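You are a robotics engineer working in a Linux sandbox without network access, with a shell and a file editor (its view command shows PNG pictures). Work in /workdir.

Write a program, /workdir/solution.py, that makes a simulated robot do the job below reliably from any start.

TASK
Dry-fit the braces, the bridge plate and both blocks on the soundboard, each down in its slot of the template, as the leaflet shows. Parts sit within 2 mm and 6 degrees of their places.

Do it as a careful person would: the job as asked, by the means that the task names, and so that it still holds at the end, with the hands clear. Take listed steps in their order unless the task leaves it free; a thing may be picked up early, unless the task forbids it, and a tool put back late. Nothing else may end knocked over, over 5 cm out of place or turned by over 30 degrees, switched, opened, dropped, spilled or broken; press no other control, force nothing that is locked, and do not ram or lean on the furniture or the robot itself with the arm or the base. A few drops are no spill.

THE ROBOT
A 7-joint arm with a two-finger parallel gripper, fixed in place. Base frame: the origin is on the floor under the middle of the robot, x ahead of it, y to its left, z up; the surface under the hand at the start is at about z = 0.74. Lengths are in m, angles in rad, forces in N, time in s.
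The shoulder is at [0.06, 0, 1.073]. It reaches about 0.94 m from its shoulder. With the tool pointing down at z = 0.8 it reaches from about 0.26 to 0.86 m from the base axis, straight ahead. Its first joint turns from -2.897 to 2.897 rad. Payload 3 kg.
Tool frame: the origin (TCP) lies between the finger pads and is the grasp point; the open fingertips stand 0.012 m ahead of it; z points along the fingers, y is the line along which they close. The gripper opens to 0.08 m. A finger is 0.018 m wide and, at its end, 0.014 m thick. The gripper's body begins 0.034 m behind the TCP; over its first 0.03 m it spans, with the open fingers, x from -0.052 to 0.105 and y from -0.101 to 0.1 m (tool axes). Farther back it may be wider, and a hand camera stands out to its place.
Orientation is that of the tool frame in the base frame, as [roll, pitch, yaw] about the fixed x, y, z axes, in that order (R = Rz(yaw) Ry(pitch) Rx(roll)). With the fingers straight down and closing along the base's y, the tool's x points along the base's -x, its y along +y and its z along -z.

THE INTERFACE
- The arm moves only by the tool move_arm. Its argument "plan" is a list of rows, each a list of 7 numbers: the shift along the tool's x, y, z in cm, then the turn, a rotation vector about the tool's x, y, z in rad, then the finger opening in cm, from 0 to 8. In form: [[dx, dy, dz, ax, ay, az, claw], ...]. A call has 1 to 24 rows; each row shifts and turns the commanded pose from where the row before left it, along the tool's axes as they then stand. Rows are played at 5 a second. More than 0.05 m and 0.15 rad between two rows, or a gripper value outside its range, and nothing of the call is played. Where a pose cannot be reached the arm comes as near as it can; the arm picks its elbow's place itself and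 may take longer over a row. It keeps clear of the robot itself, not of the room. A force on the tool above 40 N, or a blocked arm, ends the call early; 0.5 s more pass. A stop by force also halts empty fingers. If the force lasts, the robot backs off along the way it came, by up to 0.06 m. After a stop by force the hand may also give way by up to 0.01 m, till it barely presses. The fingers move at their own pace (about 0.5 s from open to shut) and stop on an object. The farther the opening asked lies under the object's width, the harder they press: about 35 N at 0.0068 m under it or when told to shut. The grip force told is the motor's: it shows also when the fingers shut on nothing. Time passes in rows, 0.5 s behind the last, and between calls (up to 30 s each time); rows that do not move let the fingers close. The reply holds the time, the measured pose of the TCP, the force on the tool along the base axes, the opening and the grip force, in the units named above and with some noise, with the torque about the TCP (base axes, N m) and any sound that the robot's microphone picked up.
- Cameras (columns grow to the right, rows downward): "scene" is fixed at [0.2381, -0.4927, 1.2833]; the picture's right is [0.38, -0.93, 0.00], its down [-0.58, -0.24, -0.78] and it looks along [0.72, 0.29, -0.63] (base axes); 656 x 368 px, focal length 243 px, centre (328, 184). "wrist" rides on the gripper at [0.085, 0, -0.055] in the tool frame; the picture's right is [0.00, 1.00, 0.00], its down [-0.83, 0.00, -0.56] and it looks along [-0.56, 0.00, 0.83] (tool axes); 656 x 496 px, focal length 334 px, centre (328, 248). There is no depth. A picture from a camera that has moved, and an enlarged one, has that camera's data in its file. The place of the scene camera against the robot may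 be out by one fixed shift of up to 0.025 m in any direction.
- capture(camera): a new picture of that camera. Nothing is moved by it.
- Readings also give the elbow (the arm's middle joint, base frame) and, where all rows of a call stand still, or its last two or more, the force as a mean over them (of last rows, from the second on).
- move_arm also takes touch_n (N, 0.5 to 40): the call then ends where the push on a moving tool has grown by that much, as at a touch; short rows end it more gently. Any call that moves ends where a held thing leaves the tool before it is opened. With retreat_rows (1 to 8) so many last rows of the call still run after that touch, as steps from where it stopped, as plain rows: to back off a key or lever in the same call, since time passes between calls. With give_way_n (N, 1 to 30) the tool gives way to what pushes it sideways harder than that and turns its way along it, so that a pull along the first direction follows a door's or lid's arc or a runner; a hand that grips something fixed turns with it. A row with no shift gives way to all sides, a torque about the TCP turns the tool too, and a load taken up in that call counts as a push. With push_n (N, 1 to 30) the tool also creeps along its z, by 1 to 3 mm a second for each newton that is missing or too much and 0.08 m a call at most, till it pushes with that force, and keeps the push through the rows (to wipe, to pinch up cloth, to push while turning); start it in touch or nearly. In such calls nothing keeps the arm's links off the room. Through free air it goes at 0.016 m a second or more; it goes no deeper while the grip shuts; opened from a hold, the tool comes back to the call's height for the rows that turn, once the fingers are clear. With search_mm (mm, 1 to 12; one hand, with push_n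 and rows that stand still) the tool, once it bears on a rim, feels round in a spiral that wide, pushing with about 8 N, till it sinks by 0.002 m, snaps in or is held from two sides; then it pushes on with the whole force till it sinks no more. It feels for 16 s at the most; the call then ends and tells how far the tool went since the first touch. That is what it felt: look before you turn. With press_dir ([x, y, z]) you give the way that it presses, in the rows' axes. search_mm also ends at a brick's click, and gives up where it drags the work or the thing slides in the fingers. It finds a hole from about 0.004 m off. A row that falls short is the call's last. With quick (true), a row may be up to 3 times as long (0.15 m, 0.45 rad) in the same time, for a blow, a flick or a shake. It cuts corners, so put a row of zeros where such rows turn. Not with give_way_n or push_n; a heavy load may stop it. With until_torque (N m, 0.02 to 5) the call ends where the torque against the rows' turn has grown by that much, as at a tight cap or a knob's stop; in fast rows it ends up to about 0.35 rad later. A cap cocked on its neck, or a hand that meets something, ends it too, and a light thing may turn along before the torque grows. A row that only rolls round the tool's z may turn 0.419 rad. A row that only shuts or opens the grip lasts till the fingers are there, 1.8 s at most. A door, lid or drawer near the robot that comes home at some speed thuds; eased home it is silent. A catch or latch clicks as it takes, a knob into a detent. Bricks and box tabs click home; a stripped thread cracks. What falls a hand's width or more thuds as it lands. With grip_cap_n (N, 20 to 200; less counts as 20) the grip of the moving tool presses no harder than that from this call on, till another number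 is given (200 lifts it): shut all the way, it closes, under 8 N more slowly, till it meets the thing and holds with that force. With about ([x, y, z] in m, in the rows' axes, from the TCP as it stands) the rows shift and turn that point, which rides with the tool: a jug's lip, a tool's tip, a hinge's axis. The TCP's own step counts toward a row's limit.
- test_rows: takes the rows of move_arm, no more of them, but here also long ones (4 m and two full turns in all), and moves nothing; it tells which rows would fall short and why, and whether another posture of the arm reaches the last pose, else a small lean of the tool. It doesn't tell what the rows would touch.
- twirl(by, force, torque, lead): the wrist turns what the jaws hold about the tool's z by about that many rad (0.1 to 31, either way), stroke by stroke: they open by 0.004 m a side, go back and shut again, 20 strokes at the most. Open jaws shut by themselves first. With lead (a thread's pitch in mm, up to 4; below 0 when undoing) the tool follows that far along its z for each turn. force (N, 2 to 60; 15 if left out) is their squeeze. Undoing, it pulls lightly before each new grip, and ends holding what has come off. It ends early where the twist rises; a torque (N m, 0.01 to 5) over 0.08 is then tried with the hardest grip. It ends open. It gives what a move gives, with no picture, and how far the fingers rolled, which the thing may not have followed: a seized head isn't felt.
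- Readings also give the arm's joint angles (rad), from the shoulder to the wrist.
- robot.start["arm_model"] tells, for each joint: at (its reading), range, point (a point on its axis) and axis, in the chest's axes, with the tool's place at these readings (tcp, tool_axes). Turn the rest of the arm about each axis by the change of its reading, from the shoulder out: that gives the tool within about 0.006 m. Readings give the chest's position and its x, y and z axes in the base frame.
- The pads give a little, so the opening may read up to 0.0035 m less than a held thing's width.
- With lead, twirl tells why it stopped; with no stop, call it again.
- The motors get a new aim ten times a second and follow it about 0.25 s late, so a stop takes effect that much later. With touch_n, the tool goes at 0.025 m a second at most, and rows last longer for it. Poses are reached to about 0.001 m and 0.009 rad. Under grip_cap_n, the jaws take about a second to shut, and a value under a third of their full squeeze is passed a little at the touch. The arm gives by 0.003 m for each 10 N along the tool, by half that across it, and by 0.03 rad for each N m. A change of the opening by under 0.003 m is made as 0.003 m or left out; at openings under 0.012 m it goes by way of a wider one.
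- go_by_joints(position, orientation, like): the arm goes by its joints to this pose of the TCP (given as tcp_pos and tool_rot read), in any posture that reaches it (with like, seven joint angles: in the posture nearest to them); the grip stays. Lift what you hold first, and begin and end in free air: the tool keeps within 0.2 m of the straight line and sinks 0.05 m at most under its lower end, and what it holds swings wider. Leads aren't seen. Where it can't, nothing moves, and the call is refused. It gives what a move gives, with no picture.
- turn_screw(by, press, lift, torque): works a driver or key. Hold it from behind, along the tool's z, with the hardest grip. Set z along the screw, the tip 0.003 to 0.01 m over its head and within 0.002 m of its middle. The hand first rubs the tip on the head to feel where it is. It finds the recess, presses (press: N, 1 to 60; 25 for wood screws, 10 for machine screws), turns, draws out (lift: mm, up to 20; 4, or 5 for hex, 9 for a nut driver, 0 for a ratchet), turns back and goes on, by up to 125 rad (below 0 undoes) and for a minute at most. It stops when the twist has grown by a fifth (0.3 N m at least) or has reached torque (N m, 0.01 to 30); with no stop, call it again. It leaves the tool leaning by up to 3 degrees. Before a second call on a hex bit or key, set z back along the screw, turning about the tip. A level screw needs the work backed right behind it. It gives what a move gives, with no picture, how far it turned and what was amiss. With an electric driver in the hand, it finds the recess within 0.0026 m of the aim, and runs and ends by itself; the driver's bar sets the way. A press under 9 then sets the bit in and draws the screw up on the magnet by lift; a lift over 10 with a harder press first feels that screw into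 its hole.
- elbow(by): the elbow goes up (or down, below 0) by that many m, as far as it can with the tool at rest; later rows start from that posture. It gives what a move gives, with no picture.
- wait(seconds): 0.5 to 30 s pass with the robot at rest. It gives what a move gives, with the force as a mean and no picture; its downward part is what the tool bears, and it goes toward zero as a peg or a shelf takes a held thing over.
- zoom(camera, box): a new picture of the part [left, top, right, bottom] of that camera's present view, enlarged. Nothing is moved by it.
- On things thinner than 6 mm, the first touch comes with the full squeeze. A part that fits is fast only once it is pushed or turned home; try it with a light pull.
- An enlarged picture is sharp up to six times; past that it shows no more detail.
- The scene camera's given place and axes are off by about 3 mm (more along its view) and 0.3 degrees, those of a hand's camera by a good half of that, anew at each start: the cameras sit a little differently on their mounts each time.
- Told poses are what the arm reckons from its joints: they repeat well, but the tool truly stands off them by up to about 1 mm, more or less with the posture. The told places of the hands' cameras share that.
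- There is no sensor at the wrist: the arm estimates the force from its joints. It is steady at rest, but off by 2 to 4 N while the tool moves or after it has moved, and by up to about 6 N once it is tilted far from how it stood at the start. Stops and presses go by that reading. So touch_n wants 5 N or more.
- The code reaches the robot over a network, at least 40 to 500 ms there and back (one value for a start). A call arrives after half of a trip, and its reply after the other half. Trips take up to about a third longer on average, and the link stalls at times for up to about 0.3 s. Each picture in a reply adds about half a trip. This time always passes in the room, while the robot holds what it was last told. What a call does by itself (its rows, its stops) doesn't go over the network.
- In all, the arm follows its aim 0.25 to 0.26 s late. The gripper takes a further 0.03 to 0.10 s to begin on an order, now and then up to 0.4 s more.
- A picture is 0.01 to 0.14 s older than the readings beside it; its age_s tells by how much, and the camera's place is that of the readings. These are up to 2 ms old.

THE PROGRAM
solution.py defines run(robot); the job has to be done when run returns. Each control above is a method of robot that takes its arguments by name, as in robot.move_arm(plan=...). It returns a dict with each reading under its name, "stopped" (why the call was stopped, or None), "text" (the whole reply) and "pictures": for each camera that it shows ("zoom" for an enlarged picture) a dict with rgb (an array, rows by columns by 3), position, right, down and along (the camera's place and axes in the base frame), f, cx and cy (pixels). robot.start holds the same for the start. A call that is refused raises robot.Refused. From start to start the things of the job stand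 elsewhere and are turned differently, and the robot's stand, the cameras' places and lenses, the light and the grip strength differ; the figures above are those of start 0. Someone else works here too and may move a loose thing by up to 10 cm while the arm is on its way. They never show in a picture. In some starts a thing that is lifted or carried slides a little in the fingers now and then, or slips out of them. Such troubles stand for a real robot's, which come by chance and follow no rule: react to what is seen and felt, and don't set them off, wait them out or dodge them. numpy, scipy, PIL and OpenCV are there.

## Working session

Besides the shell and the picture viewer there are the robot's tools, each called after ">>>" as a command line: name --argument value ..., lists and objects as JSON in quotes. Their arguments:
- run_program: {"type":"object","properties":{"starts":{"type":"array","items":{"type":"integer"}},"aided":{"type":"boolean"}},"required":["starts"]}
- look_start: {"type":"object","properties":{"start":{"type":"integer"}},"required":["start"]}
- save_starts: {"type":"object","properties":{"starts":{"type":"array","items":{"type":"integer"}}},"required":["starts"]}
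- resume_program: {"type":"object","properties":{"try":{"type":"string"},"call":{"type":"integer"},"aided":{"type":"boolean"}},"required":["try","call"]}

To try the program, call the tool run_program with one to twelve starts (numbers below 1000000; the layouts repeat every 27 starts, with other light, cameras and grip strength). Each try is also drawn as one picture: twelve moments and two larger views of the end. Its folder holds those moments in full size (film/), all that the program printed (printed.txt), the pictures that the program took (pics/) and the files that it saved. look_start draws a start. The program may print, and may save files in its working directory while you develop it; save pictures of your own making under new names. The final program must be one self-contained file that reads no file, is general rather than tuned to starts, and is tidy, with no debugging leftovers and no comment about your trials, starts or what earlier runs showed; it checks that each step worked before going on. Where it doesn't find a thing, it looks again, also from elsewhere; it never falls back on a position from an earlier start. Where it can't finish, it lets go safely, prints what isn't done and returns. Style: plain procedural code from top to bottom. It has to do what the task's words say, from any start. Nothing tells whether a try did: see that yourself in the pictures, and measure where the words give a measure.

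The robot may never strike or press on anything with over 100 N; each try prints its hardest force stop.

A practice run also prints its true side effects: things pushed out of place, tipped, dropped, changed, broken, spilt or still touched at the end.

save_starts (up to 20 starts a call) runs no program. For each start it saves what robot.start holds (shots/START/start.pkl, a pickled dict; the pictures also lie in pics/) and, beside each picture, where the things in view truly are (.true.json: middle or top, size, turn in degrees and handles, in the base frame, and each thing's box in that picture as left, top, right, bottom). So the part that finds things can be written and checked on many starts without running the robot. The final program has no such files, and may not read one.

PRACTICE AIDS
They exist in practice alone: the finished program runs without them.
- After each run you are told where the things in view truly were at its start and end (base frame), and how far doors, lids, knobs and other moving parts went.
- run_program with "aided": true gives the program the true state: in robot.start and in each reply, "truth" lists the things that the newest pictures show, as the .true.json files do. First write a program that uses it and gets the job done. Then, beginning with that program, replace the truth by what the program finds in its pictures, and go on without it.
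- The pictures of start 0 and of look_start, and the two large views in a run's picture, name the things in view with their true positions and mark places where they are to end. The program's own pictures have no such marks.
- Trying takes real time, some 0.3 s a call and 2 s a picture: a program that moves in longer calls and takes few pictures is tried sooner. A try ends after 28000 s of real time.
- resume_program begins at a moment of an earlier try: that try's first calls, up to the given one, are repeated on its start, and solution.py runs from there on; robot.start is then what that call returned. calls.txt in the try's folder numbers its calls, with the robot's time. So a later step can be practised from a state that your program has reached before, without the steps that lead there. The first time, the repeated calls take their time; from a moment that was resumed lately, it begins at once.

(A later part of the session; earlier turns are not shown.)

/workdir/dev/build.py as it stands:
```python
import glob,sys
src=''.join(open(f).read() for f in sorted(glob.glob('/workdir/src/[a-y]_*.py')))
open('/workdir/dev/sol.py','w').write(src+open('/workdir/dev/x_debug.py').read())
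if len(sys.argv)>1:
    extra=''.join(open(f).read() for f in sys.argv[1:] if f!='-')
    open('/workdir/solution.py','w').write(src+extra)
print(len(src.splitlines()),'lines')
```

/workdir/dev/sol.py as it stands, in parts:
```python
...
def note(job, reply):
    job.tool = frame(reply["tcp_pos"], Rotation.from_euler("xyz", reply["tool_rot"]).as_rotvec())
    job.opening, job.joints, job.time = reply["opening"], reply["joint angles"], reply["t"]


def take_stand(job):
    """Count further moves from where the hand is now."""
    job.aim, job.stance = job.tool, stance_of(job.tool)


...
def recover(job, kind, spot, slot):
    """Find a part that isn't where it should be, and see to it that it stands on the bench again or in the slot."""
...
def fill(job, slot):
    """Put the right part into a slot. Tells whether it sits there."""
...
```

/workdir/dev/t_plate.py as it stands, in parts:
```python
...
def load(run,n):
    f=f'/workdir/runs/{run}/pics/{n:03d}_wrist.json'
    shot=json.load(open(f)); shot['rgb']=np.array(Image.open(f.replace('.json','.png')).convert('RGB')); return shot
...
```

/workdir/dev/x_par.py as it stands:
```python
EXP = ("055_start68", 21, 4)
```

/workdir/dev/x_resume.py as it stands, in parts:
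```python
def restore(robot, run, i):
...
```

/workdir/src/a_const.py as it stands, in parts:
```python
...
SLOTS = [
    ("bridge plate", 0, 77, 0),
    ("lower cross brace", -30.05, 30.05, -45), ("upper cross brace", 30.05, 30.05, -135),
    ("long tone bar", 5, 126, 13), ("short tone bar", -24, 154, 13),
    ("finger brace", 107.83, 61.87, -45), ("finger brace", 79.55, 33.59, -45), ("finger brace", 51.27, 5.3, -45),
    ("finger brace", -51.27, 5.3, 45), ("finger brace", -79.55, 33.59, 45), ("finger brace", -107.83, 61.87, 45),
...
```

```bash
cd /workdir; cat src/d_parts.py src/d_board.py src/f_cal.py; cat dev/x_debug.py dev/x_resume.py dev/x_exp2.py dev/x_exp.py dev/e.sh
```

```text
# ---------------------------------------------------------------- finding the parts

@dataclass(eq=False)
class Part:
    kind: str
    pose: np.ndarray
    slot: tuple = None      # the slot that it sits in
    seen: object = None     # the last picture that showed it
    stray: bool = False     # whether it rests on anything else than the flat bench


def body(part):
    return apply(part.pose, corners(part.kind))


def outline_points(pic, kind, pose):
    """Points along a part's outline in the picture and the outline's directions, in the part's frame."""
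    shape = corners(kind)
    pixels = project(pic, apply(pose, shape))
    hull = cv2.convexHull(pixels.astype(np.float32), returnPoints=False).ravel()
    points, directions = [], []
    for a, b in zip(hull, np.roll(hull, -1)):
        edge = shape[b] - shape[a]
        count = int(min(np.linalg.norm(pixels[b] - pixels[a]) / 2.5, np.linalg.norm(edge) / MM, 40) + 0.7)
        points += [shape[a] + (k + 0.5) / count * edge for k in range(count)]
        directions += [edge / np.linalg.norm(edge)] * count
    return np.reshape(points, (-1, 3)), np.reshape(directions, (-1, 3))


def wood_edges(pic, points, directions, reach):
    """Where the wood ends across these outline points: the normals, the offsets, and whether it ends there at all."""
    normals, offsets, (inside, _, outside) = search_across(pic, pic.chroma, points, directions, reach, 1)
    # Colour bleeds into shadows, so the edge is set where the wood's share of the light is half.
    at = project(pic, points)[:, None] + (offsets[:, None] + np.arange(-3, 3.1, 0.5))[..., None] * normals[:, None]
    wood = (sample(pic.chroma, at) - outside[:, None]) * sample(pic.light, at)
    offsets += np.clip(wood / np.maximum(wood[:, :1], 1), 0, 1).sum(1) / 2 - 3.25
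    return normals, offsets, (inside - outside > 0.04) & (inside > 0.08)


def fit_part(pic, kind, pose, hidden, spread, reaches, lowest=-1):
    """Fit a part's outline, from a lowest height up, to the edges of the wood's colour.

    Gives the pose, the share of the outline that is in view, and the share of that which agrees.
    """
    clear = cv2.erode((pic.free & ~hidden).astype(np.float32), np.ones((3, 3)), borderValue=0)
    share = [0.0]

    def measure(now, reach):
        points, directions = outline_points(pic, kind, now)
        view = points[:, 2] > lowest
        if view.any():
            view &= sample(clear, project(pic, apply(now, points))) > 0.99
        if not view.any():
            return points[view], None, None, view[view]
        share[0] = view.mean()
        return points[view], *wood_edges(pic, apply(now, points[view]), directions[view] @ now[:3, :3].T, reach)

    pose, miss = fit_pose(pic, pose, spread, reaches, measure)
    allowed = 1.2 + 0.4 * MM * pic.f / np.linalg.norm(pose[:3, 3] - pic.camera[:3, 3])
    return pose, share[0], (miss < allowed).mean() if len(miss) else 0.0


def wood_patches(job, pic, hidden, red, level, strength, join):
    """The patches of red or of pale wood as they lie on a level, seen from above.

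    Gives the patches as masks of a grid, the grid's cells that are in view and its corner.
    """
    r, g, b = cv2.split(cv2.GaussianBlur(pic.rgb, (0, 0), 1))
    hue = (r - g) / np.maximum(r - b, 1)
    low, high = (0.56, 0.88) if red else (0.2, 0.56)
    rows, columns = np.indices(hidden.shape)
    rays = np.dstack([columns - pic.centre[0], rows - pic.centre[1], 0 * rows + pic.f]) @ pic.camera[:3, :3].T
    steep = rays[..., 2] < -0.5 * np.linalg.norm(rays, axis=2)
    corner, cells = apply(job.board, (0, 0, level)) - (0.38, 0.55, 0), (int(0.72 / CELL), int(1.15 / CELL))
    seen = from_above(pic, pic.free & steep & ~hidden, corner, cells, CELL) > 0.99
    wood = seen & (from_above(pic, (pic.chroma > strength) & (hue > low) & (hue < high), corner, cells, CELL) > 0.5)
    count, labels = cv2.connectedComponents(cv2.dilate(np.uint8(wood), np.ones((join, join))))
    large = np.flatnonzero(np.bincount(labels[wood], minlength=count) > 80)
    return [wood & (labels == label) for label in large], seen, corner


def patch_middle(patch, corner):
    return corner + CELL * np.r_[np.argwhere(patch).mean(0)[::-1], 0]


def best_matches(pic, patch, seen, corner, kinds, plate_lift, least_length):
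    """The kinds and poses whose outlines cover most of a patch of wood and least else, seen from above."""
    cells = np.argwhere(patch)[:, ::-1]
    low, high = np.maximum(cells.min(0) - 25, 0), cells.max(0) + 26
    window = np.s_[low[1]:high[1], low[0]:high[0]]
    worth = np.where(patch[window], 1, -1.0 * seen[window]).astype(np.float32)
    middle = patch_middle(patch, corner)
    best = {}
    for kind in kinds:
        length, shape, plate = SIZES[kind][0] * MM, corners(kind), kind == "bridge plate"
        foot = corner[2] + plate_lift * plate
        waist = foot + SIZES[kind][2] * MM / 2
        for yaw in np.arange(0, 2 * np.pi if plate or LYING in kind else np.pi, 5 * MM / length):
            if np.ptp(cells @ [np.cos(yaw), np.sin(yaw)]) * CELL < least_length * length:
                continue
            pose = frame((*cast(pic, middle, waist)[:2], foot), (0, 0, yaw))
            outline = cast(pic, apply(pose, shape), corner[2])[:, :2]
            width, height = np.int32(np.ptp(outline, axis=0) / CELL) + 1
            if height > worth.shape[0] or width > worth.shape[1]:
                continue
            mask = paint(np.zeros((height, width), np.float32), [(outline - outline.min(0)) / CELL])
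            _, score, _, at = cv2.minMaxLoc(cv2.matchTemplate(worth, mask, cv2.TM_CCORR))
            key = kind, LYING in kind and yaw >= np.pi
            if score > max(best.get(key, [0])[0], 0.3 * mask.sum()):
                shift = corner[:2] + (low + at) * CELL - outline.min(0)
                pose[:2, 3] = cast(pic, middle + (*shift, 0), waist)[:2]
                best[key] = (score, kind, pose)
    ranked = sorted(best.values(), key=lambda b: -b[0])
    return [b[1:] for b in ranked if b[0] > 0.75 * ranked[0][0]]


def end_signs(pic, kind, pose, hidden):
    """For both ends of a part: 1 if the wood ends there, -1 if it doesn't, 0 if that can't be seen."""
    length, _, height = np.array(SIZES[kind]) * MM
    side = 10 * MM * (kind == "bridge plate")
    spots = np.array([[(end * (length / 2 + past), side, min(height, 4 * MM)) for past in (-6 * MM, 6 * MM)]
                      for end in (-1, 1)])
    pixels = project(pic, apply(pose, spots))
    seen = sample(pic.free & ~hidden, pixels).min(1) > 0.99
    inside, beyond = sample(pic.chroma, pixels).T
    beyond *= ~(sample(cover(pic, [apply(pose, corners(kind))], 2), pixels[:, 1]) > 0)
    return seen * np.where(inside > beyond + 0.04, 1, -1)


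def explained(job, pic, *more):
    """The pixels of the known parts, of the leaflet, of the plate's rest and of some more bodies."""
    bodies = [body(p) for p in job.parts if p is not job.held] + [apply(job.board, span_corners(LEAFLET_PLACE))]
    if job.riser is not None:
        bodies.append(apply(job.riser, span_corners(RISER_SPAN)))
    return cover(pic, bodies + list(more), 2)


def near_side(job, pose):
    return (inverse(job.board) @ pose)[0, 3] < FAR_SIDE


def find_new_parts(job, pic):
    """Explain the wood on the bench that no known part accounts for."""
    hidden = explained(job, pic, apply(job.board, span_corners(BOARD_SPAN)))
    for kinds in (RED_WOOD, PALE_WOOD):
        patches, seen, corner = wood_patches(job, pic, hidden, kinds is RED_WOOD, -BOARD, 0.09, 3)
        for patch in patches:
            for _ in range(4):
                lift = RISER * (job.riser is None)
                guesses = best_matches(pic, patch, seen, corner, kinds, lift, 0.75) if patch.sum() > 80 else []
                if not guesses:
                    break
                fits = [(kind, *fit_part(pic, kind, pose, hidden, RESTING, [6 * MM, 4 * MM, 2 * MM, 2 * MM]))
                        for kind, pose in guesses]
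                kind, pose, share, agree = max(fits, key=lambda f: f[3] + 0.1 * (f is fits[0]))
                outline = cover(pic, [apply(pose, corners(kind))], 2)
                patch &= from_above(pic, outline, corner, seen.shape[::-1], CELL) == 0
                whole = share > 0.8 if "block" in kind else end_signs(pic, kind, pose, hidden).min() > 0
                if whole and share > 0.6 and agree > 0.7 and near_side(job, pose):
                    job.parts.append(Part(kind, pose, seen=pic))
                    hidden |= outline


def over_board(job, point):
    low, high = np.array(BOARD_SPAN).T * MM
    return bool(np.all(abs(apply(inverse(job.board), point) - (low + high) / 2)[:2] < (high - low)[:2] / 2))


def stray_patches(job, pic, kind, near):
    """The unexplained patches of a part's colour, on the bench or on the template, the nearest first."""
    red, found = kind in RED_WOOD, []
    for level in (-BOARD, TEMPLATE):
        patches, seen, corner = wood_patches(job, pic, explained(job, pic), red, level, 0.2 if red else 0.14, 15)
        found += [(patch_middle(p, corner), p, seen, corner) for p in patches
                  if over_board(job, patch_middle(p, corner)) == (level > 0)]
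    return sorted(found, key=lambda f: np.linalg.norm(f[0][:2] - near[:2]))


def fit_stray(job, pic, kind, near):
    """The part of this kind next to a place, however it lies, and how well its outline agrees."""
    best = (None, 0)
    for middle, *patch in stray_patches(job, pic, kind, near)[:1]:
        plate, hidden = kind == "bridge plate", explained(job, pic)
        for lift in (0, RISER) if plate and job.riser is None else (0,):
            for guess, pose in best_matches(pic, *patch, [kind] if plate else [kind, kind + LYING], lift, 0.5):
                for spread, doubt in ((RESTING, 0), (FALLEN, 0.15)):
                    fit, share, agree = fit_part(pic, guess, pose, hidden, spread, [8 * MM, 4 * MM, 2 * MM, MM])
                    fit[2, 3] += max(0, pose[2, 3] - apply(fit, corners(guess))[:, 2].min())
                    debug("  stray", guess, lift, inverse(job.board) @ fit, share, agree)
                    if share > 0.4 and agree - doubt > best[1] and near_side(job, fit):
                        clear = spread is RESTING and agree > 0.75 and not over_board(job, middle)
                        best = (Part(guess, fit, seen=pic, stray=not clear), agree - doubt)
    return best


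def update_parts(job, pic):
    """Check the loose parts that a picture shows well, forget those that are gone and add new ones."""
    for part in [p for p in job.parts if not (p.slot or p.stray)]:
        ray = part.pose[:3, 3] - pic.camera[:3, 3]
        if ray @ ray > -SEEN_WELL * ray[2] or apply(inverse(pic.camera), body(part))[:, 2].min() < 15 * MM:
            continue
        others = [body(p) for p in job.parts if p is not part]
        hidden = cover(pic, [apply(job.board, span_corners(BOARD_SPAN))] + others, 2)
        pose, share, agree = fit_part(pic, part.kind, part.pose, hidden, RESTING, [4 * MM, 2 * MM, 1.5 * MM])
        if share < 0.35:
            continue
        if agree < 0.55 or ("block" not in part.kind and end_signs(pic, part.kind, pose, hidden).min() < 0):
            job.parts.remove(part)
        elif agree > 0.7:
            part.pose, part.seen = pose, pic
    find_new_parts(job, pic)


def notch_side(pic, part):
    """A cross brace's kind and the end (1 or -1) that its notch lies toward, or None if that isn't clear."""
    _, width, height = np.array(SIZES[part.kind]) * MM
    near = np.sign(apply(inverse(part.pose), pic.camera[:3, 3])[1]) * width / 2
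    colour, left = pic.rgb[..., 0] - pic.rgb[..., 2], {}
    for kind, y, z in (("lower cross brace", -near, 0.72 * height), ("upper cross brace", near, 0.25 * height)):
        for end in (1, -1):
            spots = [(end * NOTCH_AT + x * MM, y, z) for x in (-1.5, 0, 1.5, -14, -10, 10, 14)]
            values = sample(colour, project(pic, apply(part.pose, spots)))
            left[kind, end] = values[:3].mean() / max(np.median(values[3:]), 1)
    first, second = sorted(left, key=left.get)[:2]
    return first if left[first] < 0.55 and left[second] > left[first] + 0.25 else None


# ---------------------------------------------------------------- finding the template

def match_soundboard(pic, around, radius, turns, cell):
    """Find the pale guitar outline near a point. Gives the board's pose and how well it matches."""
    count = int(2 * (radius + 0.26) / cell)
    corner = around - (count * cell / 2, count * cell / 2, 0)
    seen = from_above(pic, pic.free, corner, (count, count), cell) > 0.99
    light = np.log(from_above(pic, pic.rgb[..., 1], corner, (count, count), cell) + 10)
    light = (light - light[seen].mean()) * seen if seen.any() else 0 * light
    seen, size = seen.astype(np.float32), int(0.52 / cell)
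    outline = np.array([(x, y, 0) for x, y in BODY] + [(-x, y, 0) for x, y in BODY[::-1]]) * MM
    best = (-1, None)
    for turn in turns:
        turned = frame((size / 2 * cell, size / 2 * cell, 0), (0, 0, turn))
        body = np.zeros((size, size), np.float32)
        cv2.fillPoly(body, [np.int32((apply(turned, outline)[:, :2] / cell - 0.5) * 8)], 1, shift=3)
        rim = cv2.dilate(body, np.ones((int(0.02 / cell) | 1,) * 2))
        hole = np.int32((apply(turned, np.r_[SOUNDHOLE[:2], 0] * MM)[:2] / cell - 0.5) * 8)
        cv2.circle(body, tuple(map(int, hole)), int(SOUNDHOLE[2] * MM / cell * 8), 0, -1, shift=3)
        n, n_body, total, total_body, squares = (
            cv2.matchTemplate(image, kernel, cv2.TM_CCORR)
            for image, kernel in ((seen, rim), (seen, body), (light, rim), (light, body), (light ** 2, rim)))
        n = np.maximum(n, 1)
        variances = (squares - total ** 2 / n) * (n_body - n_body ** 2 / n)
        score = (total_body - total * n_body / n) / np.sqrt(np.maximum(variances, 1)) * (n > 0.45 * rim.sum())
        _, value, _, at = cv2.minMaxLoc(score)
        if value > best[0]:
            best = (value, frame(corner + cell * np.array([*at, 0])) @ turned)
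    return best[::-1]


def fit_template(pic, board, hidden, spread, reaches):
    """Fit the template's dark lines. Gives the board's pose and how many line points agree with it."""
    light = np.log(pic.rgb[..., 0] + 10)
    pixels = project(pic, apply(board, LINE_POINTS))
    view = sample(pic.free & ~hidden, pixels[:, None] + [(-6, -6), (6, 6), (0, 0)]).min(1) > 0.99
    points, directions = LINE_POINTS[view], LINE_DIRECTIONS[view]
    if len(points) < 20:
        return board, 0

    def measure(pose, reach):
        normals, offsets, (before, line, behind) = search_across(
            pic, light, apply(pose, points), directions @ pose[:3, :3].T, reach, 2)
        return points, normals, offsets, np.minimum(before, behind) - line > 0.04

    pose, miss = fit_pose(pic, board, spread, reaches, measure)
    return pose, int((miss < 0.7).sum())


# ---------------------------------------------------------------- getting ready

def find_board(job):
    """Find the template: in the first picture, or else from high above other places."""
    pic = develop(job, job.robot.start["pictures"]["wrist"])
    for y in (0, -0.25, 0.25, None):
        board, score = match_soundboard(pic, np.array([0.6, 0, 0.74 + BOARD]), 0.35, np.arange(60) * 6 * DEG, 6 * MM)
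        board, score = match_soundboard(pic, board[:3, 3], 0.02, heading(board) + np.arange(-5, 6) * DEG, 2 * MM)
        board, count = fit_template(pic, board, ~pic.free, [5 * MM] * 3 + [0.005, 0.005, 0.02], [3 * MM, 2 * MM, MM, MM])
        if score > 0.6 and count > 300:
            job.board = frame(board[:3, 3], (0, 0, heading(board)))
            return True
        if y is not None:
            move(job, [view_stance(np.array([0.6, y, 0.74]), 0.4, 0, 0.4)])
            pic = snap(job)
    return False


def calibrate(job):
    """Feel the template's height, then find the camera's mounting error and the light's colour."""
    spot = np.r_[apply(job.board, (0, 35 * MM, TEMPLATE + TIP)), heading(job.board), 0]
    straighten_arm(job)
    job.claw = 0
    if not (travel(job, raised(spot, 30 * MM)) and move(job, [raised(spot, 10 * MM)], 5 * MM, touch_n=6)):
        return False
    if move(job, [raised(spot, -12 * MM)], MM, touch_n=5):
        return False
    note(job, job.robot.wait(seconds=0.5))
    job.board[2, 3] = job.tool[2, 3] - TIP - TEMPLATE
    move(job, [raised(job.stance, 40 * MM)])

    views, bench = [], []
    around = np.array([(x, y, -BOARD) for x in np.arange(-0.35, 0.15, 0.01) for y in np.arange(-0.5, 0.5, 0.01)
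                       if x < -0.19 or abs(y) > 0.28])
    for yaw in (90, 0, -90):
        pic = look_at(job, job.board[:3, 3], 0.2, heading(job.board) + yaw * DEG, CAMERA_TILT)
        board, count = fit_template(pic, job.board, ~pic.free, [5 * MM] * 3 + [0.01] * 3, [4 * MM, 3 * MM, 2 * MM, MM, MM])
        if count > 300:
            views.append((pic.told, inverse(pic.camera) @ board))
        pixels = project(pic, apply(job.board, around))
        bench.extend(sample(pic.rgb, pixels)[sample(pic.free, pixels) > 0.99])
    if len(views) < 2:
        return False
    marks = np.array([(x, y, 0) for x in (-0.06, 0.06) for y in (-0.06, 0.06)])

    def misfit(x):
        places = apply(job.board @ frame((*x[6:8], 0), (0, 0, x[8])), marks)
        errors = [apply(told @ frame(x[:3], x[3:6]) @ seen, marks) - places for told, seen in views]
        return np.r_[np.ravel(errors) / (0.5 * MM), x[:3] / (3 * MM), x[3:6] / 0.004]

    x = least_squares(misfit, np.zeros(9)).x
    job.mount, job.board = frame(x[:3], x[3:6]), job.board @ frame((*x[6:8], 0), (0, 0, x[8]))
    job.white = np.float32(1 / np.median(bench / (np.mean(bench, 1, keepdims=True) + 1e-3), 0))
    return True


def new_job(robot):
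    job = SimpleNamespace(robot=robot, mount=np.eye(4), white=np.ones(3, np.float32), parts=[], held=None, grip=None,
                          board=None, riser=None, claw=0.08, width=0, waiting=[], failed=[], stood_at=np.zeros(3))
    note(job, robot.start)
    take_stand(job)
    job.shoulder = np.add(robot.start["chest position"], robot.start["arm_model"]["point"][1])
    return job


def debug(*items):
    out = []
    for it in items:
        if isinstance(it, np.ndarray) and it.shape == (4, 4):
            out.append("[%s | %s]" % (" ".join("%.1f" % v for v in it[:3, 3] * 1000), " ".join("%.1f" % v for v in Rotation.from_matrix(it[:3, :3]).as_rotvec() / DEG)))
        elif isinstance(it, Part):
            near = sorted(_truth[0] or [], key=lambda t: np.linalg.norm(np.array(t["centre"])[:2] - it.pose[:2, 3]))[:1]
            out.append(it.kind[:6] + "".join(" T(%s %s z%.0f/%.0f t%s)" % (t["name"][:4], np.int32(np.round(apply(inverse(it.pose), t["centre"])[:2] * 1000)), t["foot_top_z"][0] * 1000 - 761, t["foot_top_z"][1] * 1000 - 761 - SIZES[it.kind][2], t.get("tilt")) for t in near if "foot_top_z" in t))
        elif isinstance(it, float):
            out.append("%.2f" % it)
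        else:
            out.append(str(it))
    _out(" ".join(out))


import pickle, copy, time, traceback
_t0 = time.time()
_snap, _log, _calls, _file, _truth = snap, [], [0], [], [None]
def _out(text):
    if _file:
        _file[0].write(text + "\n"); _file[0].flush()
    else:
        print(text)
def snap(job):
    pic = _snap(job)
    _log.append(dict(call=_calls[0], told=pic.told, tool=job.tool, opening=job.opening, mount=job.mount, white=job.white, board=job.board, riser=job.riser, grip=job.grip, truth=_truth[0],
                     aim=job.aim, stance=job.stance, claw=job.claw,
                     parts=[{**{k: v for k, v in vars(p).items() if k != "seen"}, "held": p is job.held} for p in job.parts]))
    pickle.dump(_log, open("log.pkl", "wb"))
    _out("  pic %d" % (len(_log) - 1))
    return pic


class _Proxy:
    def __init__(self, robot):
        self._robot = robot
    def __getattr__(self, name):
        what = getattr(self._robot, name)
        if name in ("start", "Refused"):
            return what
        def call(**kw):
            if _calls[0] > 900 or time.time() - _t0 > 3000:
                raise RuntimeError("dev limit")
            r = what(**kw)
            _calls[0] += 1
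            if name != "capture":
                extra = {k: v for k, v in kw.items() if k != "plan"}
                _out("    #%d t=%.1f %s %d %s -> %s op=%.1f g=%.0f F=%s q=%s e=%s %s %s" % (_calls[0], r["t"], name[:4], len(kw.get("plan", [])), extra or "", np.round(np.array(r["tcp_pos"]) * 1000, 1), r["opening"] * 1000, r["grip_force"], np.round(r["force"], 0), np.round(r["joint angles"], 1), np.int32(np.array(r["elbow"]) * 100), "STOP " + r["stopped"][:75] if r["stopped"] else "",
                     " ".join("SOUND " + l for l in r["text"].splitlines() if "sound" in l.lower() or "heard" in l.lower())))
                if r["stopped"] and "as much as was asked" not in r["stopped"]:
                    _out("STOP<%s>" % r["stopped"][15:60])
            else:
                _truth[0] = r.get("truth")
            return r
        return call

_run = run
def run(robot):
    _file.append(open("log.txt", "w"))
    t = time.process_time()
    try:
        _run(_Proxy(robot))
    except Exception:
        _out("CRASH " + traceback.format_exc())
        print("CRASH")
    _out("cpu %.0f s" % (time.process_time() - t))

def restore(robot, run, i):
    L = pickle.load(open(f"/workdir/runs/{run}/log.pkl", "rb"))[i]
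    _file.append(open("log.txt", "w"))
    job = SimpleNamespace(**L)
    job.robot = _Proxy(robot)
    job.parts = [Part(**{k: v for k, v in p.items() if k != "held"}) for p in L["parts"]]
    for p in job.parts: p.slot = p.slot and SLOTS[SLOTS.index(p.slot)]
    job.held = next((p for p, q in zip(job.parts, L["parts"]) if q["held"]), None)
    job.shoulder = np.array([0.06, 0, 1.073])
    job.joints = robot.start["joint angles"]; job.time = 0; job.failed = []; job.waiting = []; job.stood_at = np.zeros(3); job.width = job.opening + 0.001 if job.held else 0
    return job

def run(robot):
    job = restore(robot, "055_start60", 76); note(job, robot.start)
    slot = SLOTS[16]
    try:
        update_parts(job, snap(job))
        print(fill(job, slot))
    except Exception:
        print(traceback.format_exc())

def run(robot):
    RUN, PIC, SLOT = EXP
    job = restore(robot, RUN, PIC); note(job, robot.start)
    slot = SLOTS[SLOT]
    try:
        update_parts(job, snap(job))
        print(fill(job, slot))
    except Exception:
        print(traceback.format_exc())
cd /workdir; echo "EXP = $1" > dev/x_par.py; python3 dev/build.py dev/x_debug.py dev/x_resume.py dev/x_par.py dev/x_exp.py
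```

```bash
cd /workdir; ls runs | tail -30; grep -n "pic 7[4-9]" -B3 -A25 runs/055_start60/log.txt | cut -c1-220 | head -120
```

```text
051_start38
051_start39
051_start40
051_start41
051_start51
052_start42
052_start43
052_start44
052_start47
052_start48
052_start49
052_start58
052_start78
053_start78
054_start78
055_start54
055_start57
055_start60
055_start61
055_start66
055_start67
055_start68
055_start69
055_start71
055_start74
055_start78
055_start85
056_start68
057_start60
058_start60
542-    #365 t=877.9 move 1  -> [ 573.7 -445.   795.3] op=35.7 g=0 F=[-0. -2. -2.] q=[-0.4  0.8 -0.4  1.6  0.4  0.8 -0.2] e=[ 31 -13 123]  
543-    #366 t=879.5 move 5  -> [ 573.5 -445.9  840.8] op=35.7 g=0 F=[ 1. -2. -1.] q=[-0.4  0.7 -0.4  1.7  0.4  0.8 -0.1] e=[ 29 -12 125]  
544-    #367 t=881.7 move 8  -> [ 576.1 -447.1  930.5] op=80.0 g=0 F=[ 1.  1. -2.] q=[-0.5  0.9 -0.4  1.1  0.2  1.6 -0.2] e=[ 30 -16 121]  
545:  pic 74
546-    #369 t=884.5 move 6  -> [ 590.6 -460.   825.8] op=80.0 g=0 F=[ 1. -2. -1.] q=[-0.5  0.9 -0.4  1.3  0.3  1.2 -0.2] e=[ 31 -15 119]  
547:  pic 75
548-  stray neck block 0 [-90.6 -360.2 -20.9 | -0.0 0.0 134.9] 1.00 1.00
549-  stray neck block 0 [-90.6 -360.3 -20.7 | -0.3 0.1 134.8] 1.00 1.00
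550-found neck block [-90.6 -360.2 -20.9 | -0.0 0.0 134.9] False
551-plan neck block [0.0 -0.0 52.0 | -180.0 0.0 0.0] 0.26 True
552-    #371 t=887.7 move 4  -> [ 573.9 -446.3  846.4] op=38.0 g=0 F=[ 1. -2. -0.] q=[-0.4  0.7 -0.4  1.7  0.3  0.8 -0.1] e=[ 29 -12 125]  
553:  pic 76
554-    #373 t=891.0 move 4 {'touch_n': 8} -> [ 573.1 -445.8  812.7] op=38.0 g=0 F=[ 0. -2. -0.] q=[-0.4  0.8 -0.4  1.7  0.4  0.8 -0.1] e=[ 30 -13 124]  
555-    #374 t=893.6 move 10 {'touch_n': 8} -> [ 573.6 -446.2  792.2] op=38.0 g=0 F=[ 1. -1. -0.] q=[-0.4  0.8 -0.4  1.6  0.4  0.7 -0.2] e=[ 31 -13 123]  
556-    #375 t=894.5 move 1  -> [ 573.4 -446.3  792.1] op=29.6 g=41 F=[ 1. -1.  0.] q=[-0.4  0.8 -0.4  1.6  0.4  0.7 -0.2] e=[ 31 -13 123]  
557-    #376 t=895.9 move 4  -> [ 573.5 -445.4  816.6] op=29.6 g=41 F=[ 2. -1. -3.] q=[-0.4  0.8 -0.4  1.7  0.4  0.8 -0.1] e=[ 30 -13 124]  
558-    #377 t=897.5 move 9  -> [ 610.4 -369.6  846.4] op=0.0 g=31 F=[-0. -2. -1.] q=[-0.3  0.7 -0.3  1.8  0.3  0.8 -0.3] e=[ 29  -9 127] STOP stopped in row 4: the held thing left the tool; the commanded pose is now t 
559-STOP<4: the held thing left the tool; the commande>
560-TROUBLE 0.00
561-    #378 t=898.3 move 1  -> [ 610.5 -369.3  846.6] op=35.9 g=0 F=[-0. -2. -1.] q=[-0.3  0.7 -0.3  1.8  0.3  0.8 -0.3] e=[ 29 -10 127]  
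562-    #379 t=899.9 move 5  -> [ 610.5 -368.8  891.9] op=35.9 g=0 F=[ 0. -1. -2.] q=[-0.3  0.6 -0.4  1.8  0.3  0.8 -0.3] e=[ 28  -9 129]  
563-    #380 t=902.1 move 8  -> [ 611.6 -370.1  985.6] op=79.8 g=0 F=[ 1. -1. -2.] q=[-0.4  0.8 -0.4  1.2  0.2  1.7 -0.2] e=[ 30 -12 124]  
564:  pic 77
565-    #382 t=905.3 move 8  -> [ 634.3 -403.9  823.5] op=79.8 g=0 F=[ 2. -1. -1.] q=[-0.4  1.1 -0.3  0.9  0.2  1.5 -0.1] e=[ 33 -16 113]  
566:  pic 78
567-  stray neck block on its side 0 [-53.4 -299.8 -21.0 | 0.0 0.0 142.3] 1.00 1.00
568-  stray neck block on its side 0 [-53.2 -300.0 -20.7 | -0.5 0.4 142.3] 1.00 1.00
569-  stray neck block on its side 0 [-53.6 -300.1 -21.0 | -0.0 0.0 -37.7] 1.00 1.00
570-  stray neck block on its side 0 [-53.3 -300.4 -20.5 | -0.5 -0.6 -37.7] 1.00 1.00
571-  stray neck block 0 [-59.3 -297.1 -21.0 | 0.0 0.0 68.9] 1.00 0.18
572-  stray neck block 0 [-66.7 -292.2 -15.2 | 17.9 10.2 51.0] 1.00 0.59
573-found neck block on its side [-53.4 -299.8 -21.0 | 0.0 0.0 142.3] False
574-    #384 t=910.3 move 16  -> [ 596.3 -405.1  811.7] op=73.7 g=0 F=[ 0.  1. -2.] q=[-0.6  0.9 -0.3  1.5  1.1  1.2  0.8] e=[ 28 -18 121]  
575-    #385 t=912.3 move 4 {'touch_n': 8} -> [ 596.  -404.9  776.5] op=73.7 g=0 F=[-1.  1. -2.] q=[-0.6  0.9 -0.2  1.5  1.1  1.2  0.8] e=[ 29 -19 119]  
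576-    #386 t=914.9 move 10 {'touch_n': 8} -> [ 596.1 -404.9  756.6] op=73.7 g=0 F=[-1.  1. -2.] q=[-0.6  1.  -0.2  1.5  1.1  1.2  0.7] e=[ 29 -19 118]  
577-    #387 t=916.3 move 1  -> [ 596.1 -404.9  756.5] op=57.5 g=41 F=[-1.  1. -2.] q=[-0.6  1.  -0.2  1.5  1.1  1.2  0.7] e=[ 29 -19 118]  
578-    #388 t=917.7 move 4  -> [ 596.1 -404.5  781.5] op=57.5 g=41 F=[ 0.  1. -4.] q=[-0.6  0.9 -0.2  1.5  1.1  1.2  0.8] e=[ 28 -19 119]  
579-    #389 t=926.4 move 24  -> [ 576.9 -441.3  813. ] op=57.5 g=41 F=[ 1. -1. -2.] q=[-1.1  0.7  0.4  1.8  0.6  0.5 -1.7] e=[ 21 -22 125]  
580-    #390 t=928.0 move 5  -> [ 573.6 -447.5  813.3] op=57.5 g=41 F=[ 1.  1. -2.] q=[-1.3  0.9  0.5  1.6  0.5  0.9 -2.1] e=[ 18 -26 121]  
581-    #391 t=932.7 move 24 {'touch_n': 8} -> [ 573.8 -447.7  797.6] op=57.5 g=41 F=[-0.  2. -0.] q=[-1.3  0.9  0.5  1.6  0.5  0.9 -2.1] e=[ 18 -27 120] STOP stopped in row 20: the force on the tool changed by as much a
582-    #392 t=933.4 move 1  -> [ 572.7 -447.   798.5] op=57.5 g=40 F=[ 0.  1. -2.] q=[-1.3  0.9  0.5  1.6  0.5  0.9 -2.1] e=[ 18 -27 120]  
583-    #393 t=934.7 move 1  -> [ 572.8 -447.   798.4] op=63.6 g=0 F=[-0.  1. -1.] q=[-1.3  0.9  0.5  1.6  0.5  0.9 -2.1] e=[ 18 -27 120]  
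584-    #394 t=936.3 move 5  -> [ 573.  -447.   843.4] op=63.6 g=0 F=[-0.  0. -2.] q=[-1.3  0.8  0.5  1.6  0.5  0.9 -2.1] e=[ 17 -26 122]  
585-    #395 t=940.9 move 19  -> [ 574.9 -446.5  931.2] op=79.6 g=0 F=[ 1. -1. -2.] q=[-0.6  0.9 -0.1  1.1  0.   1.6 -0.1] e=[ 28 -18 121]  
586:  pic 79
587-    #397 t=943.8 move 6  -> [ 592.6 -460.3  826.6] op=79.6 g=0 F=[ 1. -0. -0.] q=[-0.6  0.9 -0.1  1.3  0.1  1.1 -0.1] e=[ 29 -18 120]  
588-  pic 80
589-  stray neck block 0 [-88.5 -359.6 -21.0 | -0.0 0.0 134.3] 1.00 1.00
590-  stray neck block 0 [-88.5 -359.7 -20.9 | -0.2 0.2 134.3] 1.00 1.00
591-found neck block [-88.5 -359.6 -21.0 | -0.0 0.0 134.3] False
592-plan neck block [-0.0 0.0 52.0 | 0.0 180.0 0.0] 0.78 True
593-    #399 t=951.1 move 24  -> [ 576.4 -445.9  846.2] op=37.8 g=0 F=[ 0. -1. -2.] q=[-1.1  0.7  0.4  1.7 -0.4  0.8 -2.7] e=[ 21 -22 125]  
594-    #400 t=952.1 move 2  -> [ 576.1 -445.1  846.6] op=37.8 g=0 F=[ 2. -1. -1.] q=[-1.1  0.7  0.5  1.7 -0.4  0.8 -2.8] e=[ 21 -22 125]  
595-  pic 81
596-    #402 t=955.7 move 4 {'touch_n': 8} -> [ 576.8 -444.9  811.5] op=37.8 g=0 F=[ 1. -2.  0.] q=[-1.1  0.8  0.4  1.6 -0.4  0.8 -2.8] e=[ 22 -23 123]  
597-    #403 t=958.2 move 10 {'touch_n': 8} -> [ 576.3 -445.4  792. ] op=37.8 g=0 F=[ 2. -1.  0.] q=[-1.1  0.8  0.4  1.6 -0.5  0.8 -2.8] e=[ 22 -23 122]  
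598-    #404 t=959.2 move 1  -> [ 576.3 -445.4  792.1] op=29.6 g=41 F=[ 2. -1.  0.] q=[-1.1  0.8  0.4  1.6 -0.5  0.8 -2.8] e=[ 22 -23 122]  
599-    #405 t=960.6 move 4  -> [ 576.3 -445.7  816.9] op=29.6 g=41 F=[ 1. -1. -2.] q=[-1.1  0.8  0.4  1.6 -0.4  0.8 -2.8] e=[ 21 -23 123]  
600-    #406 t=965.8 move 21  -> [ 664.6 -258.3  832.7] op=29.6 g=41 F=[ 0. -0. -1.] q=[-0.5  0.6  0.1  1.8 -0.1  0.7 -0.4] e=[ 29 -11 127]  
601-  pic 82
602-held [-0.7 0.8 0.0 | 0.0 -0.0 0.1] 0.80 0.99 [1 1]
603-board [-0.7 0.4 -0.2 | -0.0 -0.0 0.0] 29
604-    #408 t=967.1 move 3  -> [ 664.6 -258.   828.5] op=29.6 g=40 F=[ 1. -1. -0.] q=[-0.5  0.7  0.1  1.8 -0.1  0.7 -0.4] e=[ 29 -11 127]  
605-    #409 t=971.3 move 18 {'touch_n': 8} -> [ 664.9 -257.9  813.1] op=29.6 g=41 F=[-1.  0.  4.] q=[-0.5  0.7  0.1  1.8 -0.1  0.7 -0.4] e=[ 29 -11 126]  
606-    #410 t=972.1 move 1  -> [ 665.  -257.9  813.5] op=29.6 g=41 F=[ 1. -1. -1.] q=[-0.5  0.7  0.1  1.8 -0.1  0.7 -0.4] e=[ 29 -11 126]  
607-down [0.4 0.3 0.6 | 0.2 -0.1 -0.3]
608-    #411 t=989.3 move 3 {'push_n': 12, 'search_mm': 3} -> [ 665.4 -254.6  813.2] op=29.6 g=40 F=[ -2. -11.   8.] q=[-0.4  0.7  0.   1.8 -0.1  0.7 -0.3] e=[ 30 -10 126]  
609-    #412 t=990.3 move 8 {'touch_n': 2} -> [ 665.5 -254.8  813.2] op=29.6 g=41 F=[ 0. -3.  0.] q=[-0.4  0.7  0.   1.8 -0.1  0.7 -0.3] e=[ 30 -10 126] STOP stopped in row 2: the force on the tool changed by as much as 
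610-feel [0.8 3.1 0.3]
611-    #413 t=991.6 move 1  -> [ 665.8 -254.6  813.1] op=35.7 g=0 F=[ 1. -2. -1.] q=[-0.4  0.7  0.1  1.8 -0.1  0.7 -0.4] e=[ 30 -11 126]  
```

```bash
cd /workdir; python3 - <<'E'
import pickle
for run in ("055_start60","047_start26"):
    L=pickle.load(open(f"runs/{run}/log.pkl","rb"))
    for i,l in enumerate(L):
        if i>70: print(run,i,l['call'],[p['kind'] for p in l['parts'] if not p['slot']], [p['kind'] for p in l['parts'] if p['held']])
E
grep -n "slot ('tail" -A60 runs/047_start26/log.txt | cut -c1-200 | head -90
```

```text
055_start60 71 352 ['tail block'] []
055_start60 72 354 ['tail block'] []
055_start60 73 356 ['tail block', 'neck block'] []
055_start60 74 368 ['tail block'] []
055_start60 75 370 ['tail block'] []
055_start60 76 372 ['tail block', 'neck block'] []
055_start60 77 381 ['tail block'] []
055_start60 78 383 ['tail block'] []
055_start60 79 396 ['tail block'] []
055_start60 80 398 ['tail block'] []
055_start60 81 401 ['tail block', 'neck block'] []
055_start60 82 407 ['tail block', 'neck block'] ['neck block']
055_start60 83 416 ['tail block', 'neck block'] []
055_start60 84 418 ['tail block'] []
055_start60 85 424 ['tail block'] ['tail block']
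055_start60 86 433 ['tail block'] []
055_start60 87 435 [] []
055_start60 88 437 [] []
055_start60 89 439 [] []
047_start26 71 357 ['tail block'] []
047_start26 72 368 ['tail block'] []
047_start26 73 377 [] []
047_start26 74 379 [] []
047_start26 75 385 [] []
047_start26 76 387 [] []
047_start26 77 393 [] []
047_start26 78 395 [] []
047_start26 79 401 [] []
047_start26 80 403 [] []
047_start26 81 410 [] []
047_start26 82 412 [] []
047_start26 83 418 [] []
047_start26 84 420 [] []
047_start26 85 426 [] []
047_start26 86 428 [] []
047_start26 87 440 [] []
047_start26 88 442 [] []
047_start26 89 444 ['tail block'] []
047_start26 90 450 ['tail block'] ['tail block']
047_start26 91 457 ['tail block'] []
047_start26 92 459 [] []
047_start26 93 461 [] []
047_start26 94 463 [] []
523:slot ('tail block', 0, 207, 0)
524-plan tail block [6.0 -0.0 54.9 | -173.9 0.0 46.6] 15.49 False
525-    #356 t=891.7 move 17  -> [ 815.1 -421.8  850.1] op=26.2 g=0 F=[-2. -0.  1.] q=[-0.7  1.2  0.3  0.9  0.   0.6 -0.6] e=[ 32 -18 111]  
526-  pic 71
527-    #358 t=894.7 move 4 {'touch_n': 8} -> [ 815.1 -421.7  814.3] op=26.2 g=0 F=[-0. -1.  3.] q=[-0.7  1.3  0.3  0.9  0.   0.6 -0.6] e=[ 32 -18 108]  
528-    #359 t=897.5 move 10 {'touch_n': 8} -> [ 814.7 -421.9  794.9] op=26.2 g=0 F=[-2. -0.  3.] q=[-0.7  1.3  0.3  0.8  0.   0.6 -0.7] e=[ 32 -18 107]  
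529-    #360 t=898.5 move 1  -> [ 814.6 -422.   794.9] op=17.6 g=29 F=[-2. -0.  3.] q=[-0.7  1.3  0.3  0.8  0.   0.6 -0.7] e=[ 32 -18 107]  
530-    #361 t=900.1 move 4  -> [ 815.1 -421.4  819.5] op=17.6 g=29 F=[-2. -0.  0.] q=[-0.7  1.3  0.3  0.9  0.   0.6 -0.6] e=[ 32 -18 109]  
531-    #362 t=905.0 move 10  -> [ 568.6 -445.   810. ] op=17.6 g=29 F=[-1. -1.  2.] q=[-1.3  0.8  0.6  2.   0.1  0.2 -1. ] e=[ 17 -25 124]  
532-    #363 t=909.6 move 24 {'touch_n': 8} -> [ 568.9 -444.8  794.9] op=17.6 g=29 F=[-3. -2.  4.] q=[-1.3  0.8  0.6  1.9  0.   0.1 -1. ] e=[ 17 -25 123] STOP stopped in row 19: the force on the tool 
533-    #364 t=910.5 move 1  -> [ 569.5 -445.6  795.8] op=17.6 g=29 F=[-2. -1.  2.] q=[-1.3  0.8  0.6  1.9  0.   0.1 -1. ] e=[ 17 -25 123]  
534-    #365 t=912.0 move 1  -> [ 569.5 -445.7  795.8] op=23.6 g=0 F=[-2. -1.  2.] q=[-1.3  0.8  0.6  1.9  0.   0.1 -1. ] e=[ 17 -25 123]  
535-    #366 t=913.8 move 5  -> [ 568.9 -445.3  840.4] op=23.6 g=0 F=[-1. -0.  1.] q=[-1.3  0.7  0.6  2.   0.1  0.2 -1. ] e=[ 16 -24 126]  
536-plan tail block [0.0 -0.0 52.0 | -180.0 0.0 0.0] 0.00 True
537-    #367 t=916.4 move 6  -> [ 575.6 -444.9  847.5] op=26.6 g=0 F=[-2. -0.  1.] q=[-0.9  0.7  0.2  1.7 -0.2  0.8 -0.6] e=[ 23 -19 126]  
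538-  pic 72
539-    #369 t=920.1 move 4 {'touch_n': 8} -> [ 577.3 -445.5  812.2] op=26.6 g=0 F=[-2. -0.  3.] q=[-0.9  0.8  0.2  1.7 -0.2  0.7 -0.6] e=[ 24 -20 124]  
540-    #370 t=922.9 move 10 {'touch_n': 8} -> [ 577.1 -446.   792. ] op=26.6 g=0 F=[ 0. -0.  3.] q=[-0.9  0.8  0.2  1.6 -0.2  0.7 -0.6] e=[ 25 -20 123]  
541-    #371 t=924.1 move 1  -> [ 577.2 -445.9  792. ] op=17.6 g=29 F=[-0. -0.  3.] q=[-0.9  0.8  0.2  1.6 -0.2  0.7 -0.6] e=[ 25 -20 123]  
542-    #372 t=925.7 move 4  -> [ 576.5 -446.   816.9] op=17.6 g=29 F=[ 0.  0. -3.] q=[-0.9  0.8  0.2  1.7 -0.2  0.8 -0.6] e=[ 24 -20 124]  
543-    #373 t=928.1 move 21  -> [ 568.  -285.   847.4] op=0.0 g=23 F=[-2. -3.  0.] q=[-0.7  0.4  0.2  2.1 -0.2  0.6 -0.4] e=[ 22 -12 132] STOP stopped in row 6: the held thing left the tool; the comm
544-STOP<6: the held thing left the tool; the commande>
545-TROUBLE 0.00
546-    #374 t=929.6 move 1  -> [ 568.  -284.9  847.4] op=24.0 g=0 F=[-2. -2. -1.] q=[-0.7  0.4  0.2  2.1 -0.2  0.6 -0.4] e=[ 22 -12 132]  
547-    #375 t=931.4 move 5  -> [ 568.  -284.9  892.2] op=24.0 g=0 F=[-0. -3. -0.] q=[-0.8  0.4  0.3  2.1 -0.1  0.7 -0.4] e=[ 20 -11 134]  
548-    #376 t=934.3 move 10  -> [ 603.7 -302.7  981.5] op=80.0 g=0 F=[-0. -0. -2.] q=[-0.6  0.8  0.2  1.2 -0.1  1.8  0. ] e=[ 29 -14 124]  
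549-  pic 73
550-    #378 t=938.8 move 11  -> [ 602.7 -327.8  826.4] op=80.0 g=0 F=[-0.  0.  0.] q=[-0.7  0.7  0.2  1.7 -0.3  0.9 -0.3] e=[ 27 -15 126]  
551-  pic 74
552-  stray tail block on its side 0 [-69.0 -238.4 -20.9 | -0.0 -0.0 166.5] 1.00 0.46
553-  stray tail block on its side 0 [-71.0 -236.2 -9.9 | -1.3 -24.5 168.9] 1.00 0.86
554-  stray tail block on its side 0 [-69.2 -238.8 -20.9 | 0.0 -0.0 -13.3] 1.00 0.48
555-  stray tail block on its side 0 [-71.2 -236.5 -9.6 | 18.4 -1.2 -9.1] 1.00 0.91
556-  stray tail block 0 [-80.0 -244.0 -21.0 | -0.0 0.0 64.9] 1.00 0.28
557-  stray tail block 0 [-87.7 -245.0 -12.1 | 1.6 18.2 52.4] 1.00 0.53
558-found tail block on its side [-71.2 -236.5 -9.6 | 18.4 -1.2 -9.1] True
559-    #380 t=942.2 move 5  -> [ 588.6 -355.4  776.7] op=0.0 g=22 F=[0. 0. 1.] q=[-0.8  0.7  0.2  1.8 -0.3  0.6 -0.4] e=[ 26 -18 125]  
560-    #381 t=944.0 move 24 {'touch_n': 6} -> [ 588.5 -355.1  776.4] op=0.0 g=22 F=[-1. -0.  2.] q=[-0.8  0.7  0.2  1.8 -0.3  0.6 -0.4] e=[ 26 -18 125] STOP stopped in row 5: the force on the tool ch
561-    #382 t=947.9 move 15 {'touch_n': 25} -> [ 580.3 -405.6  774.7] op=0.0 g=21 F=[ 0. -1.  3.] q=[-0.9  0.8  0.2  1.7 -0.2  0.7 -0.5] e=[ 25 -20 123]  
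562-    #383 t=949.6 move 5  -> [ 580.8 -405.7  819.9] op=0.0 g=21 F=[-1.  0. -1.] q=[-0.9  0.7  0.2  1.8 -0.2  0.7 -0.5] e=[ 24 -18 126]  
563-    #384 t=952.6 move 11  -> [ 635.  -309.6  957.6] op=80.0 g=0 F=[-2. -2.  0.] q=[-0.6  1.   0.2  0.9 -0.1  1.9  0. ] e=[ 32 -15 119]  
564-  pic 75
565-    #386 t=957.0 move 10  -> [ 600.9 -327.6  827.1] op=80.0 g=0 F=[-1. -1.  0.] q=[-0.7  0.7  0.2  1.7 -0.3  0.9 -0.3] e=[ 26 -15 126]  
566-  pic 76
567-  stray tail block on its side 0 [-68.0 -239.9 -20.9 | 0.0 -0.0 -13.3] 1.00 0.50
568-  stray tail block on its side 0 [-70.3 -237.7 -9.8 | 17.9 -1.0 -8.9] 1.00 0.94
569-  stray tail block on its side 0 [-67.9 -239.7 -20.9 | 0.0 -0.0 166.5] 1.00 0.47
570-  stray tail block on its side 0 [-70.1 -237.3 -10.0 | -1.5 -24.5 169.2] 1.00 0.89
571-  stray tail block 0 [-79.8 -244.6 -20.9 | 0.0 0.0 65.1] 1.00 0.30
572-  stray tail block 0 [-89.3 -246.5 -13.0 | 4.4 18.9 71.5] 1.00 0.52
573-found tail block on its side [-70.3 -237.7 -9.8 | 17.9 -1.0 -8.9] True
574-    #388 t=960.6 move 5  -> [ 589.6 -356.7  776.9] op=0.0 g=22 F=[-1. -1.  1.] q=[-0.8  0.7  0.2  1.8 -0.3  0.6 -0.4] e=[ 25 -18 125]  
575-    #389 t=962.3 move 24 {'touch_n': 6} -> [ 590.  -357.6  775.7] op=0.0 g=21 F=[-1. -2.  2.] q=[-0.8  0.7  0.2  1.8 -0.3  0.6 -0.4] e=[ 25 -18 125] STOP stopped in row 5: the force on the tool ch
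576-    #390 t=966.1 move 15 {'touch_n': 25} -> [ 582.3 -405.5  774.8] op=0.0 g=21 F=[0. 1. 3.] q=[-0.9  0.8  0.2  1.7 -0.3  0.6 -0.5] e=[ 25 -20 123]  
577-    #391 t=967.9 move 5  -> [ 582.8 -405.3  819.6] op=0.0 g=21 F=[-2. -2.  1.] q=[-0.9  0.7  0.2  1.8 -0.2  0.7 -0.5] e=[ 24 -19 126]  
578-    #392 t=970.9 move 11  -> [ 635.  -309.   956.9] op=80.0 g=0 F=[ 1. -0. -1.] q=[-0.6  0.9  0.2  0.9 -0.1  1.9  0. ] e=[ 32 -15 119]  
579-  pic 77
580-    #394 t=975.1 move 10  -> [ 600.9 -326.4  827.1] op=80.0 g=0 F=[-0.  1. -1.] q=[-0.7  0.7  0.2  1.7 -0.3  0.9 -0.3] e=[ 26 -16 126]  
581-  pic 78
582-  stray tail block on its side 0 [-68.0 -239.8 -20.9 | 0.0 -0.0 -12.8] 1.00 0.51
583-  stray tail block on its side 0 [-70.4 -237.6 -9.4 | 18.1 -0.9 -8.4] 1.00 0.91
```

```bash
cd /workdir; cat > dev/x_exp2.py <<'E'

def run(robot):
    RUN, PIC, SLOT, STOOD, SPOT = EXP
    job = restore(robot, RUN, PIC); note(job, robot.start); take_stand(job)
    slot = SLOTS[SLOT]
    job.stood_at = np.array(STOOD)
    try:
        recover(job, slot[0], np.array(SPOT), slot)
        print(fill(job, slot))
    except Exception:
        print(traceback.format_exc())
E
echo 'EXP = ("055_start60", 77, 16, (0.574,-0.446,0.74), (0.574,-0.446,0.74))' > dev/x_par.py; python3 dev/build.py dev/x_debug.py dev/x_resume.py dev/x_par.py dev/x_exp2.py
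```

```text
1503 lines
```

>>> resume_program --try "055_start60" --call 381 --aided true

```text
start 60: the program ran to its end; ended at 916 s after 6 calls; force stops 0; side effects: none; picture: runs/059_start60/film.png
truly, at the start (base frame, m): lower cross brace middle [0.566, 0.201, 0.748], turned -5.0 degrees; upper cross brace middle [0.607, 0.243, 0.747], turned 3.0 degrees; transverse bar middle [0.607, 0.284, 0.747], turned -4.0 degrees; long tone bar middle [0.613, 0.347, 0.746], turned 1.0 degrees; short tone bar middle [0.673, 0.389, 0.746], turned -4.0 degrees; finger brace middle [0.505, -0.318, 0.746], turned -22.0 degrees; finger brace middle [0.656, -0.336, 0.746], turned 16.0 degrees; finger brace middle [0.437, -0.3, 0.746], turned -18.0 degrees; finger brace middle [0.637, -0.397, 0.746], turned -5.0 degrees; finger brace middle [0.551, -0.376, 0.746], turned -5.0 degrees; finger brace middle [0.626, -0.452, 0.746], turned 14.0 degrees; cedar brace middle [0.519, -0.5, 0.745], turned -28.0 degrees; cedar brace middle [0.512, -0.457, 0.745], turned 36.0 degrees; cedar brace middle [0.445, -0.47, 0.745], turned 7.0 degrees; cedar brace middle [0.652, -0.536, 0.745], turned -7.0 degrees; neck block middle [0.782, -0.342, 0.774], turned -77.0 degrees
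truly, at the end (base frame, m): lower cross brace middle [0.635, -0.055, 0.768], turned -45.0 degrees; upper cross brace middle [0.695, -0.055, 0.768], turned -135.0 degrees; transverse bar middle [0.666, -0.207, 0.768], turned 0.0 degrees; long tone bar middle [0.67, 0.042, 0.767], turned 13.0 degrees; short tone bar middle [0.641, 0.069, 0.767], turned 13.0 degrees; finger brace middle [0.557, -0.023, 0.767], turned 45.0 degrees; finger brace middle [0.613, -0.08, 0.767], turned 46.0 degrees; finger brace middle [0.585, -0.052, 0.767], turned 45.0 degrees; finger brace middle [0.744, -0.051, 0.767], turned -45.0 degrees; finger brace middle [0.716, -0.08, 0.767], turned -45.0 degrees; finger brace middle [0.773, -0.023, 0.767], turned -45.0 degrees; cedar brace middle [0.717, -0.176, 0.766], turned -90.0 degrees; cedar brace middle [0.613, -0.176, 0.766], turned 90.0 degrees; cedar brace middle [0.722, -0.237, 0.766], turned 0.0 degrees; cedar brace middle [0.608, -0.238, 0.766], turned 0.0 degrees; neck block middle [0.665, -0.257, 0.795], turned -91.0 degrees
True
```

```bash
cd /workdir; cut -c1-250 runs/059_start60/log.txt; cat runs/059_start60/calls.txt | tail -12 | cut -c1-200; sed -n 375,385p runs/055_start60/calls.txt | cut -c1-200
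```

```text
    #1 t=906.5 move 9  -> [ 573.8 -447.5  932.1] op=80.0 g=0 F=[ 2. -0. -1.] q=[-0.5  0.9 -0.4  1.1  0.2  1.6 -0.2] e=[ 30 -16 121]  
  pic 0
    #3 t=910.3 move 11  -> [ 689.6 -259.4  847. ] op=80.0 g=0 F=[ 0. -1. -2.] q=[-0.2  1.  -0.3  1.1  0.2  1.5 -0.1] e=[ 35  -8 118]  
  pic 1
  stray neck block 0 [-0.6 -171.9 3.0 | -0.0 0.0 -0.9] 0.89 0.81
  stray neck block 0 [-0.8 -172.7 3.3 | -0.3 0.4 -0.7] 0.89 1.00
  stray neck block on its side 0 [4.9 -169.7 3.0 | 0.0 -0.0 -91.1] 0.95 0.39
  stray neck block on its side 0 [5.1 -164.7 18.8 | -0.9 -0.5 -90.9] 0.85 0.58
found neck block [-0.8 -172.7 3.3 | -0.3 0.4 -0.7] True
    #5 t=916.0 move 20  -> [ 663.7 -317.1  927. ] op=80.0 g=0 F=[ 1. -1. -1.] q=[-0.5  0.6  0.   1.6  0.1  1.  -2.1] e=[ 27 -12 129]  
  pic 2
board [-0.1 -1.0 -2.5 | -0.1 0.0 0.0] 25
seated neck b T(neck [1 1] z0/0 t0) [-0.3 -0.8 -0.2 | 0.0 -0.0 -0.8] 1.30 0.60 1.00
slot ('neck block', 0, -172, 0)
376 895.9 s move_arm
377 898.9 s move_arm
378 900.1 s move_arm
379 901.7 s move_arm
380 903.9 s move_arm
381 904.0 s capture
382 906.5 s move_arm
383 906.5 s capture
384 910.3 s move_arm
385 910.4 s capture
386 916.0 s move_arm
387 916.1 s capture
375 894.5 s move_arm
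376 895.9 s move_arm
377 897.5 s move_arm
378 898.3 s move_arm
379 899.9 s move_arm
380 902.1 s move_arm
381 902.1 s capture
382 905.3 s move_arm
383 905.4 s capture
384 910.3 s move_arm
385 912.3 s move_arm
```

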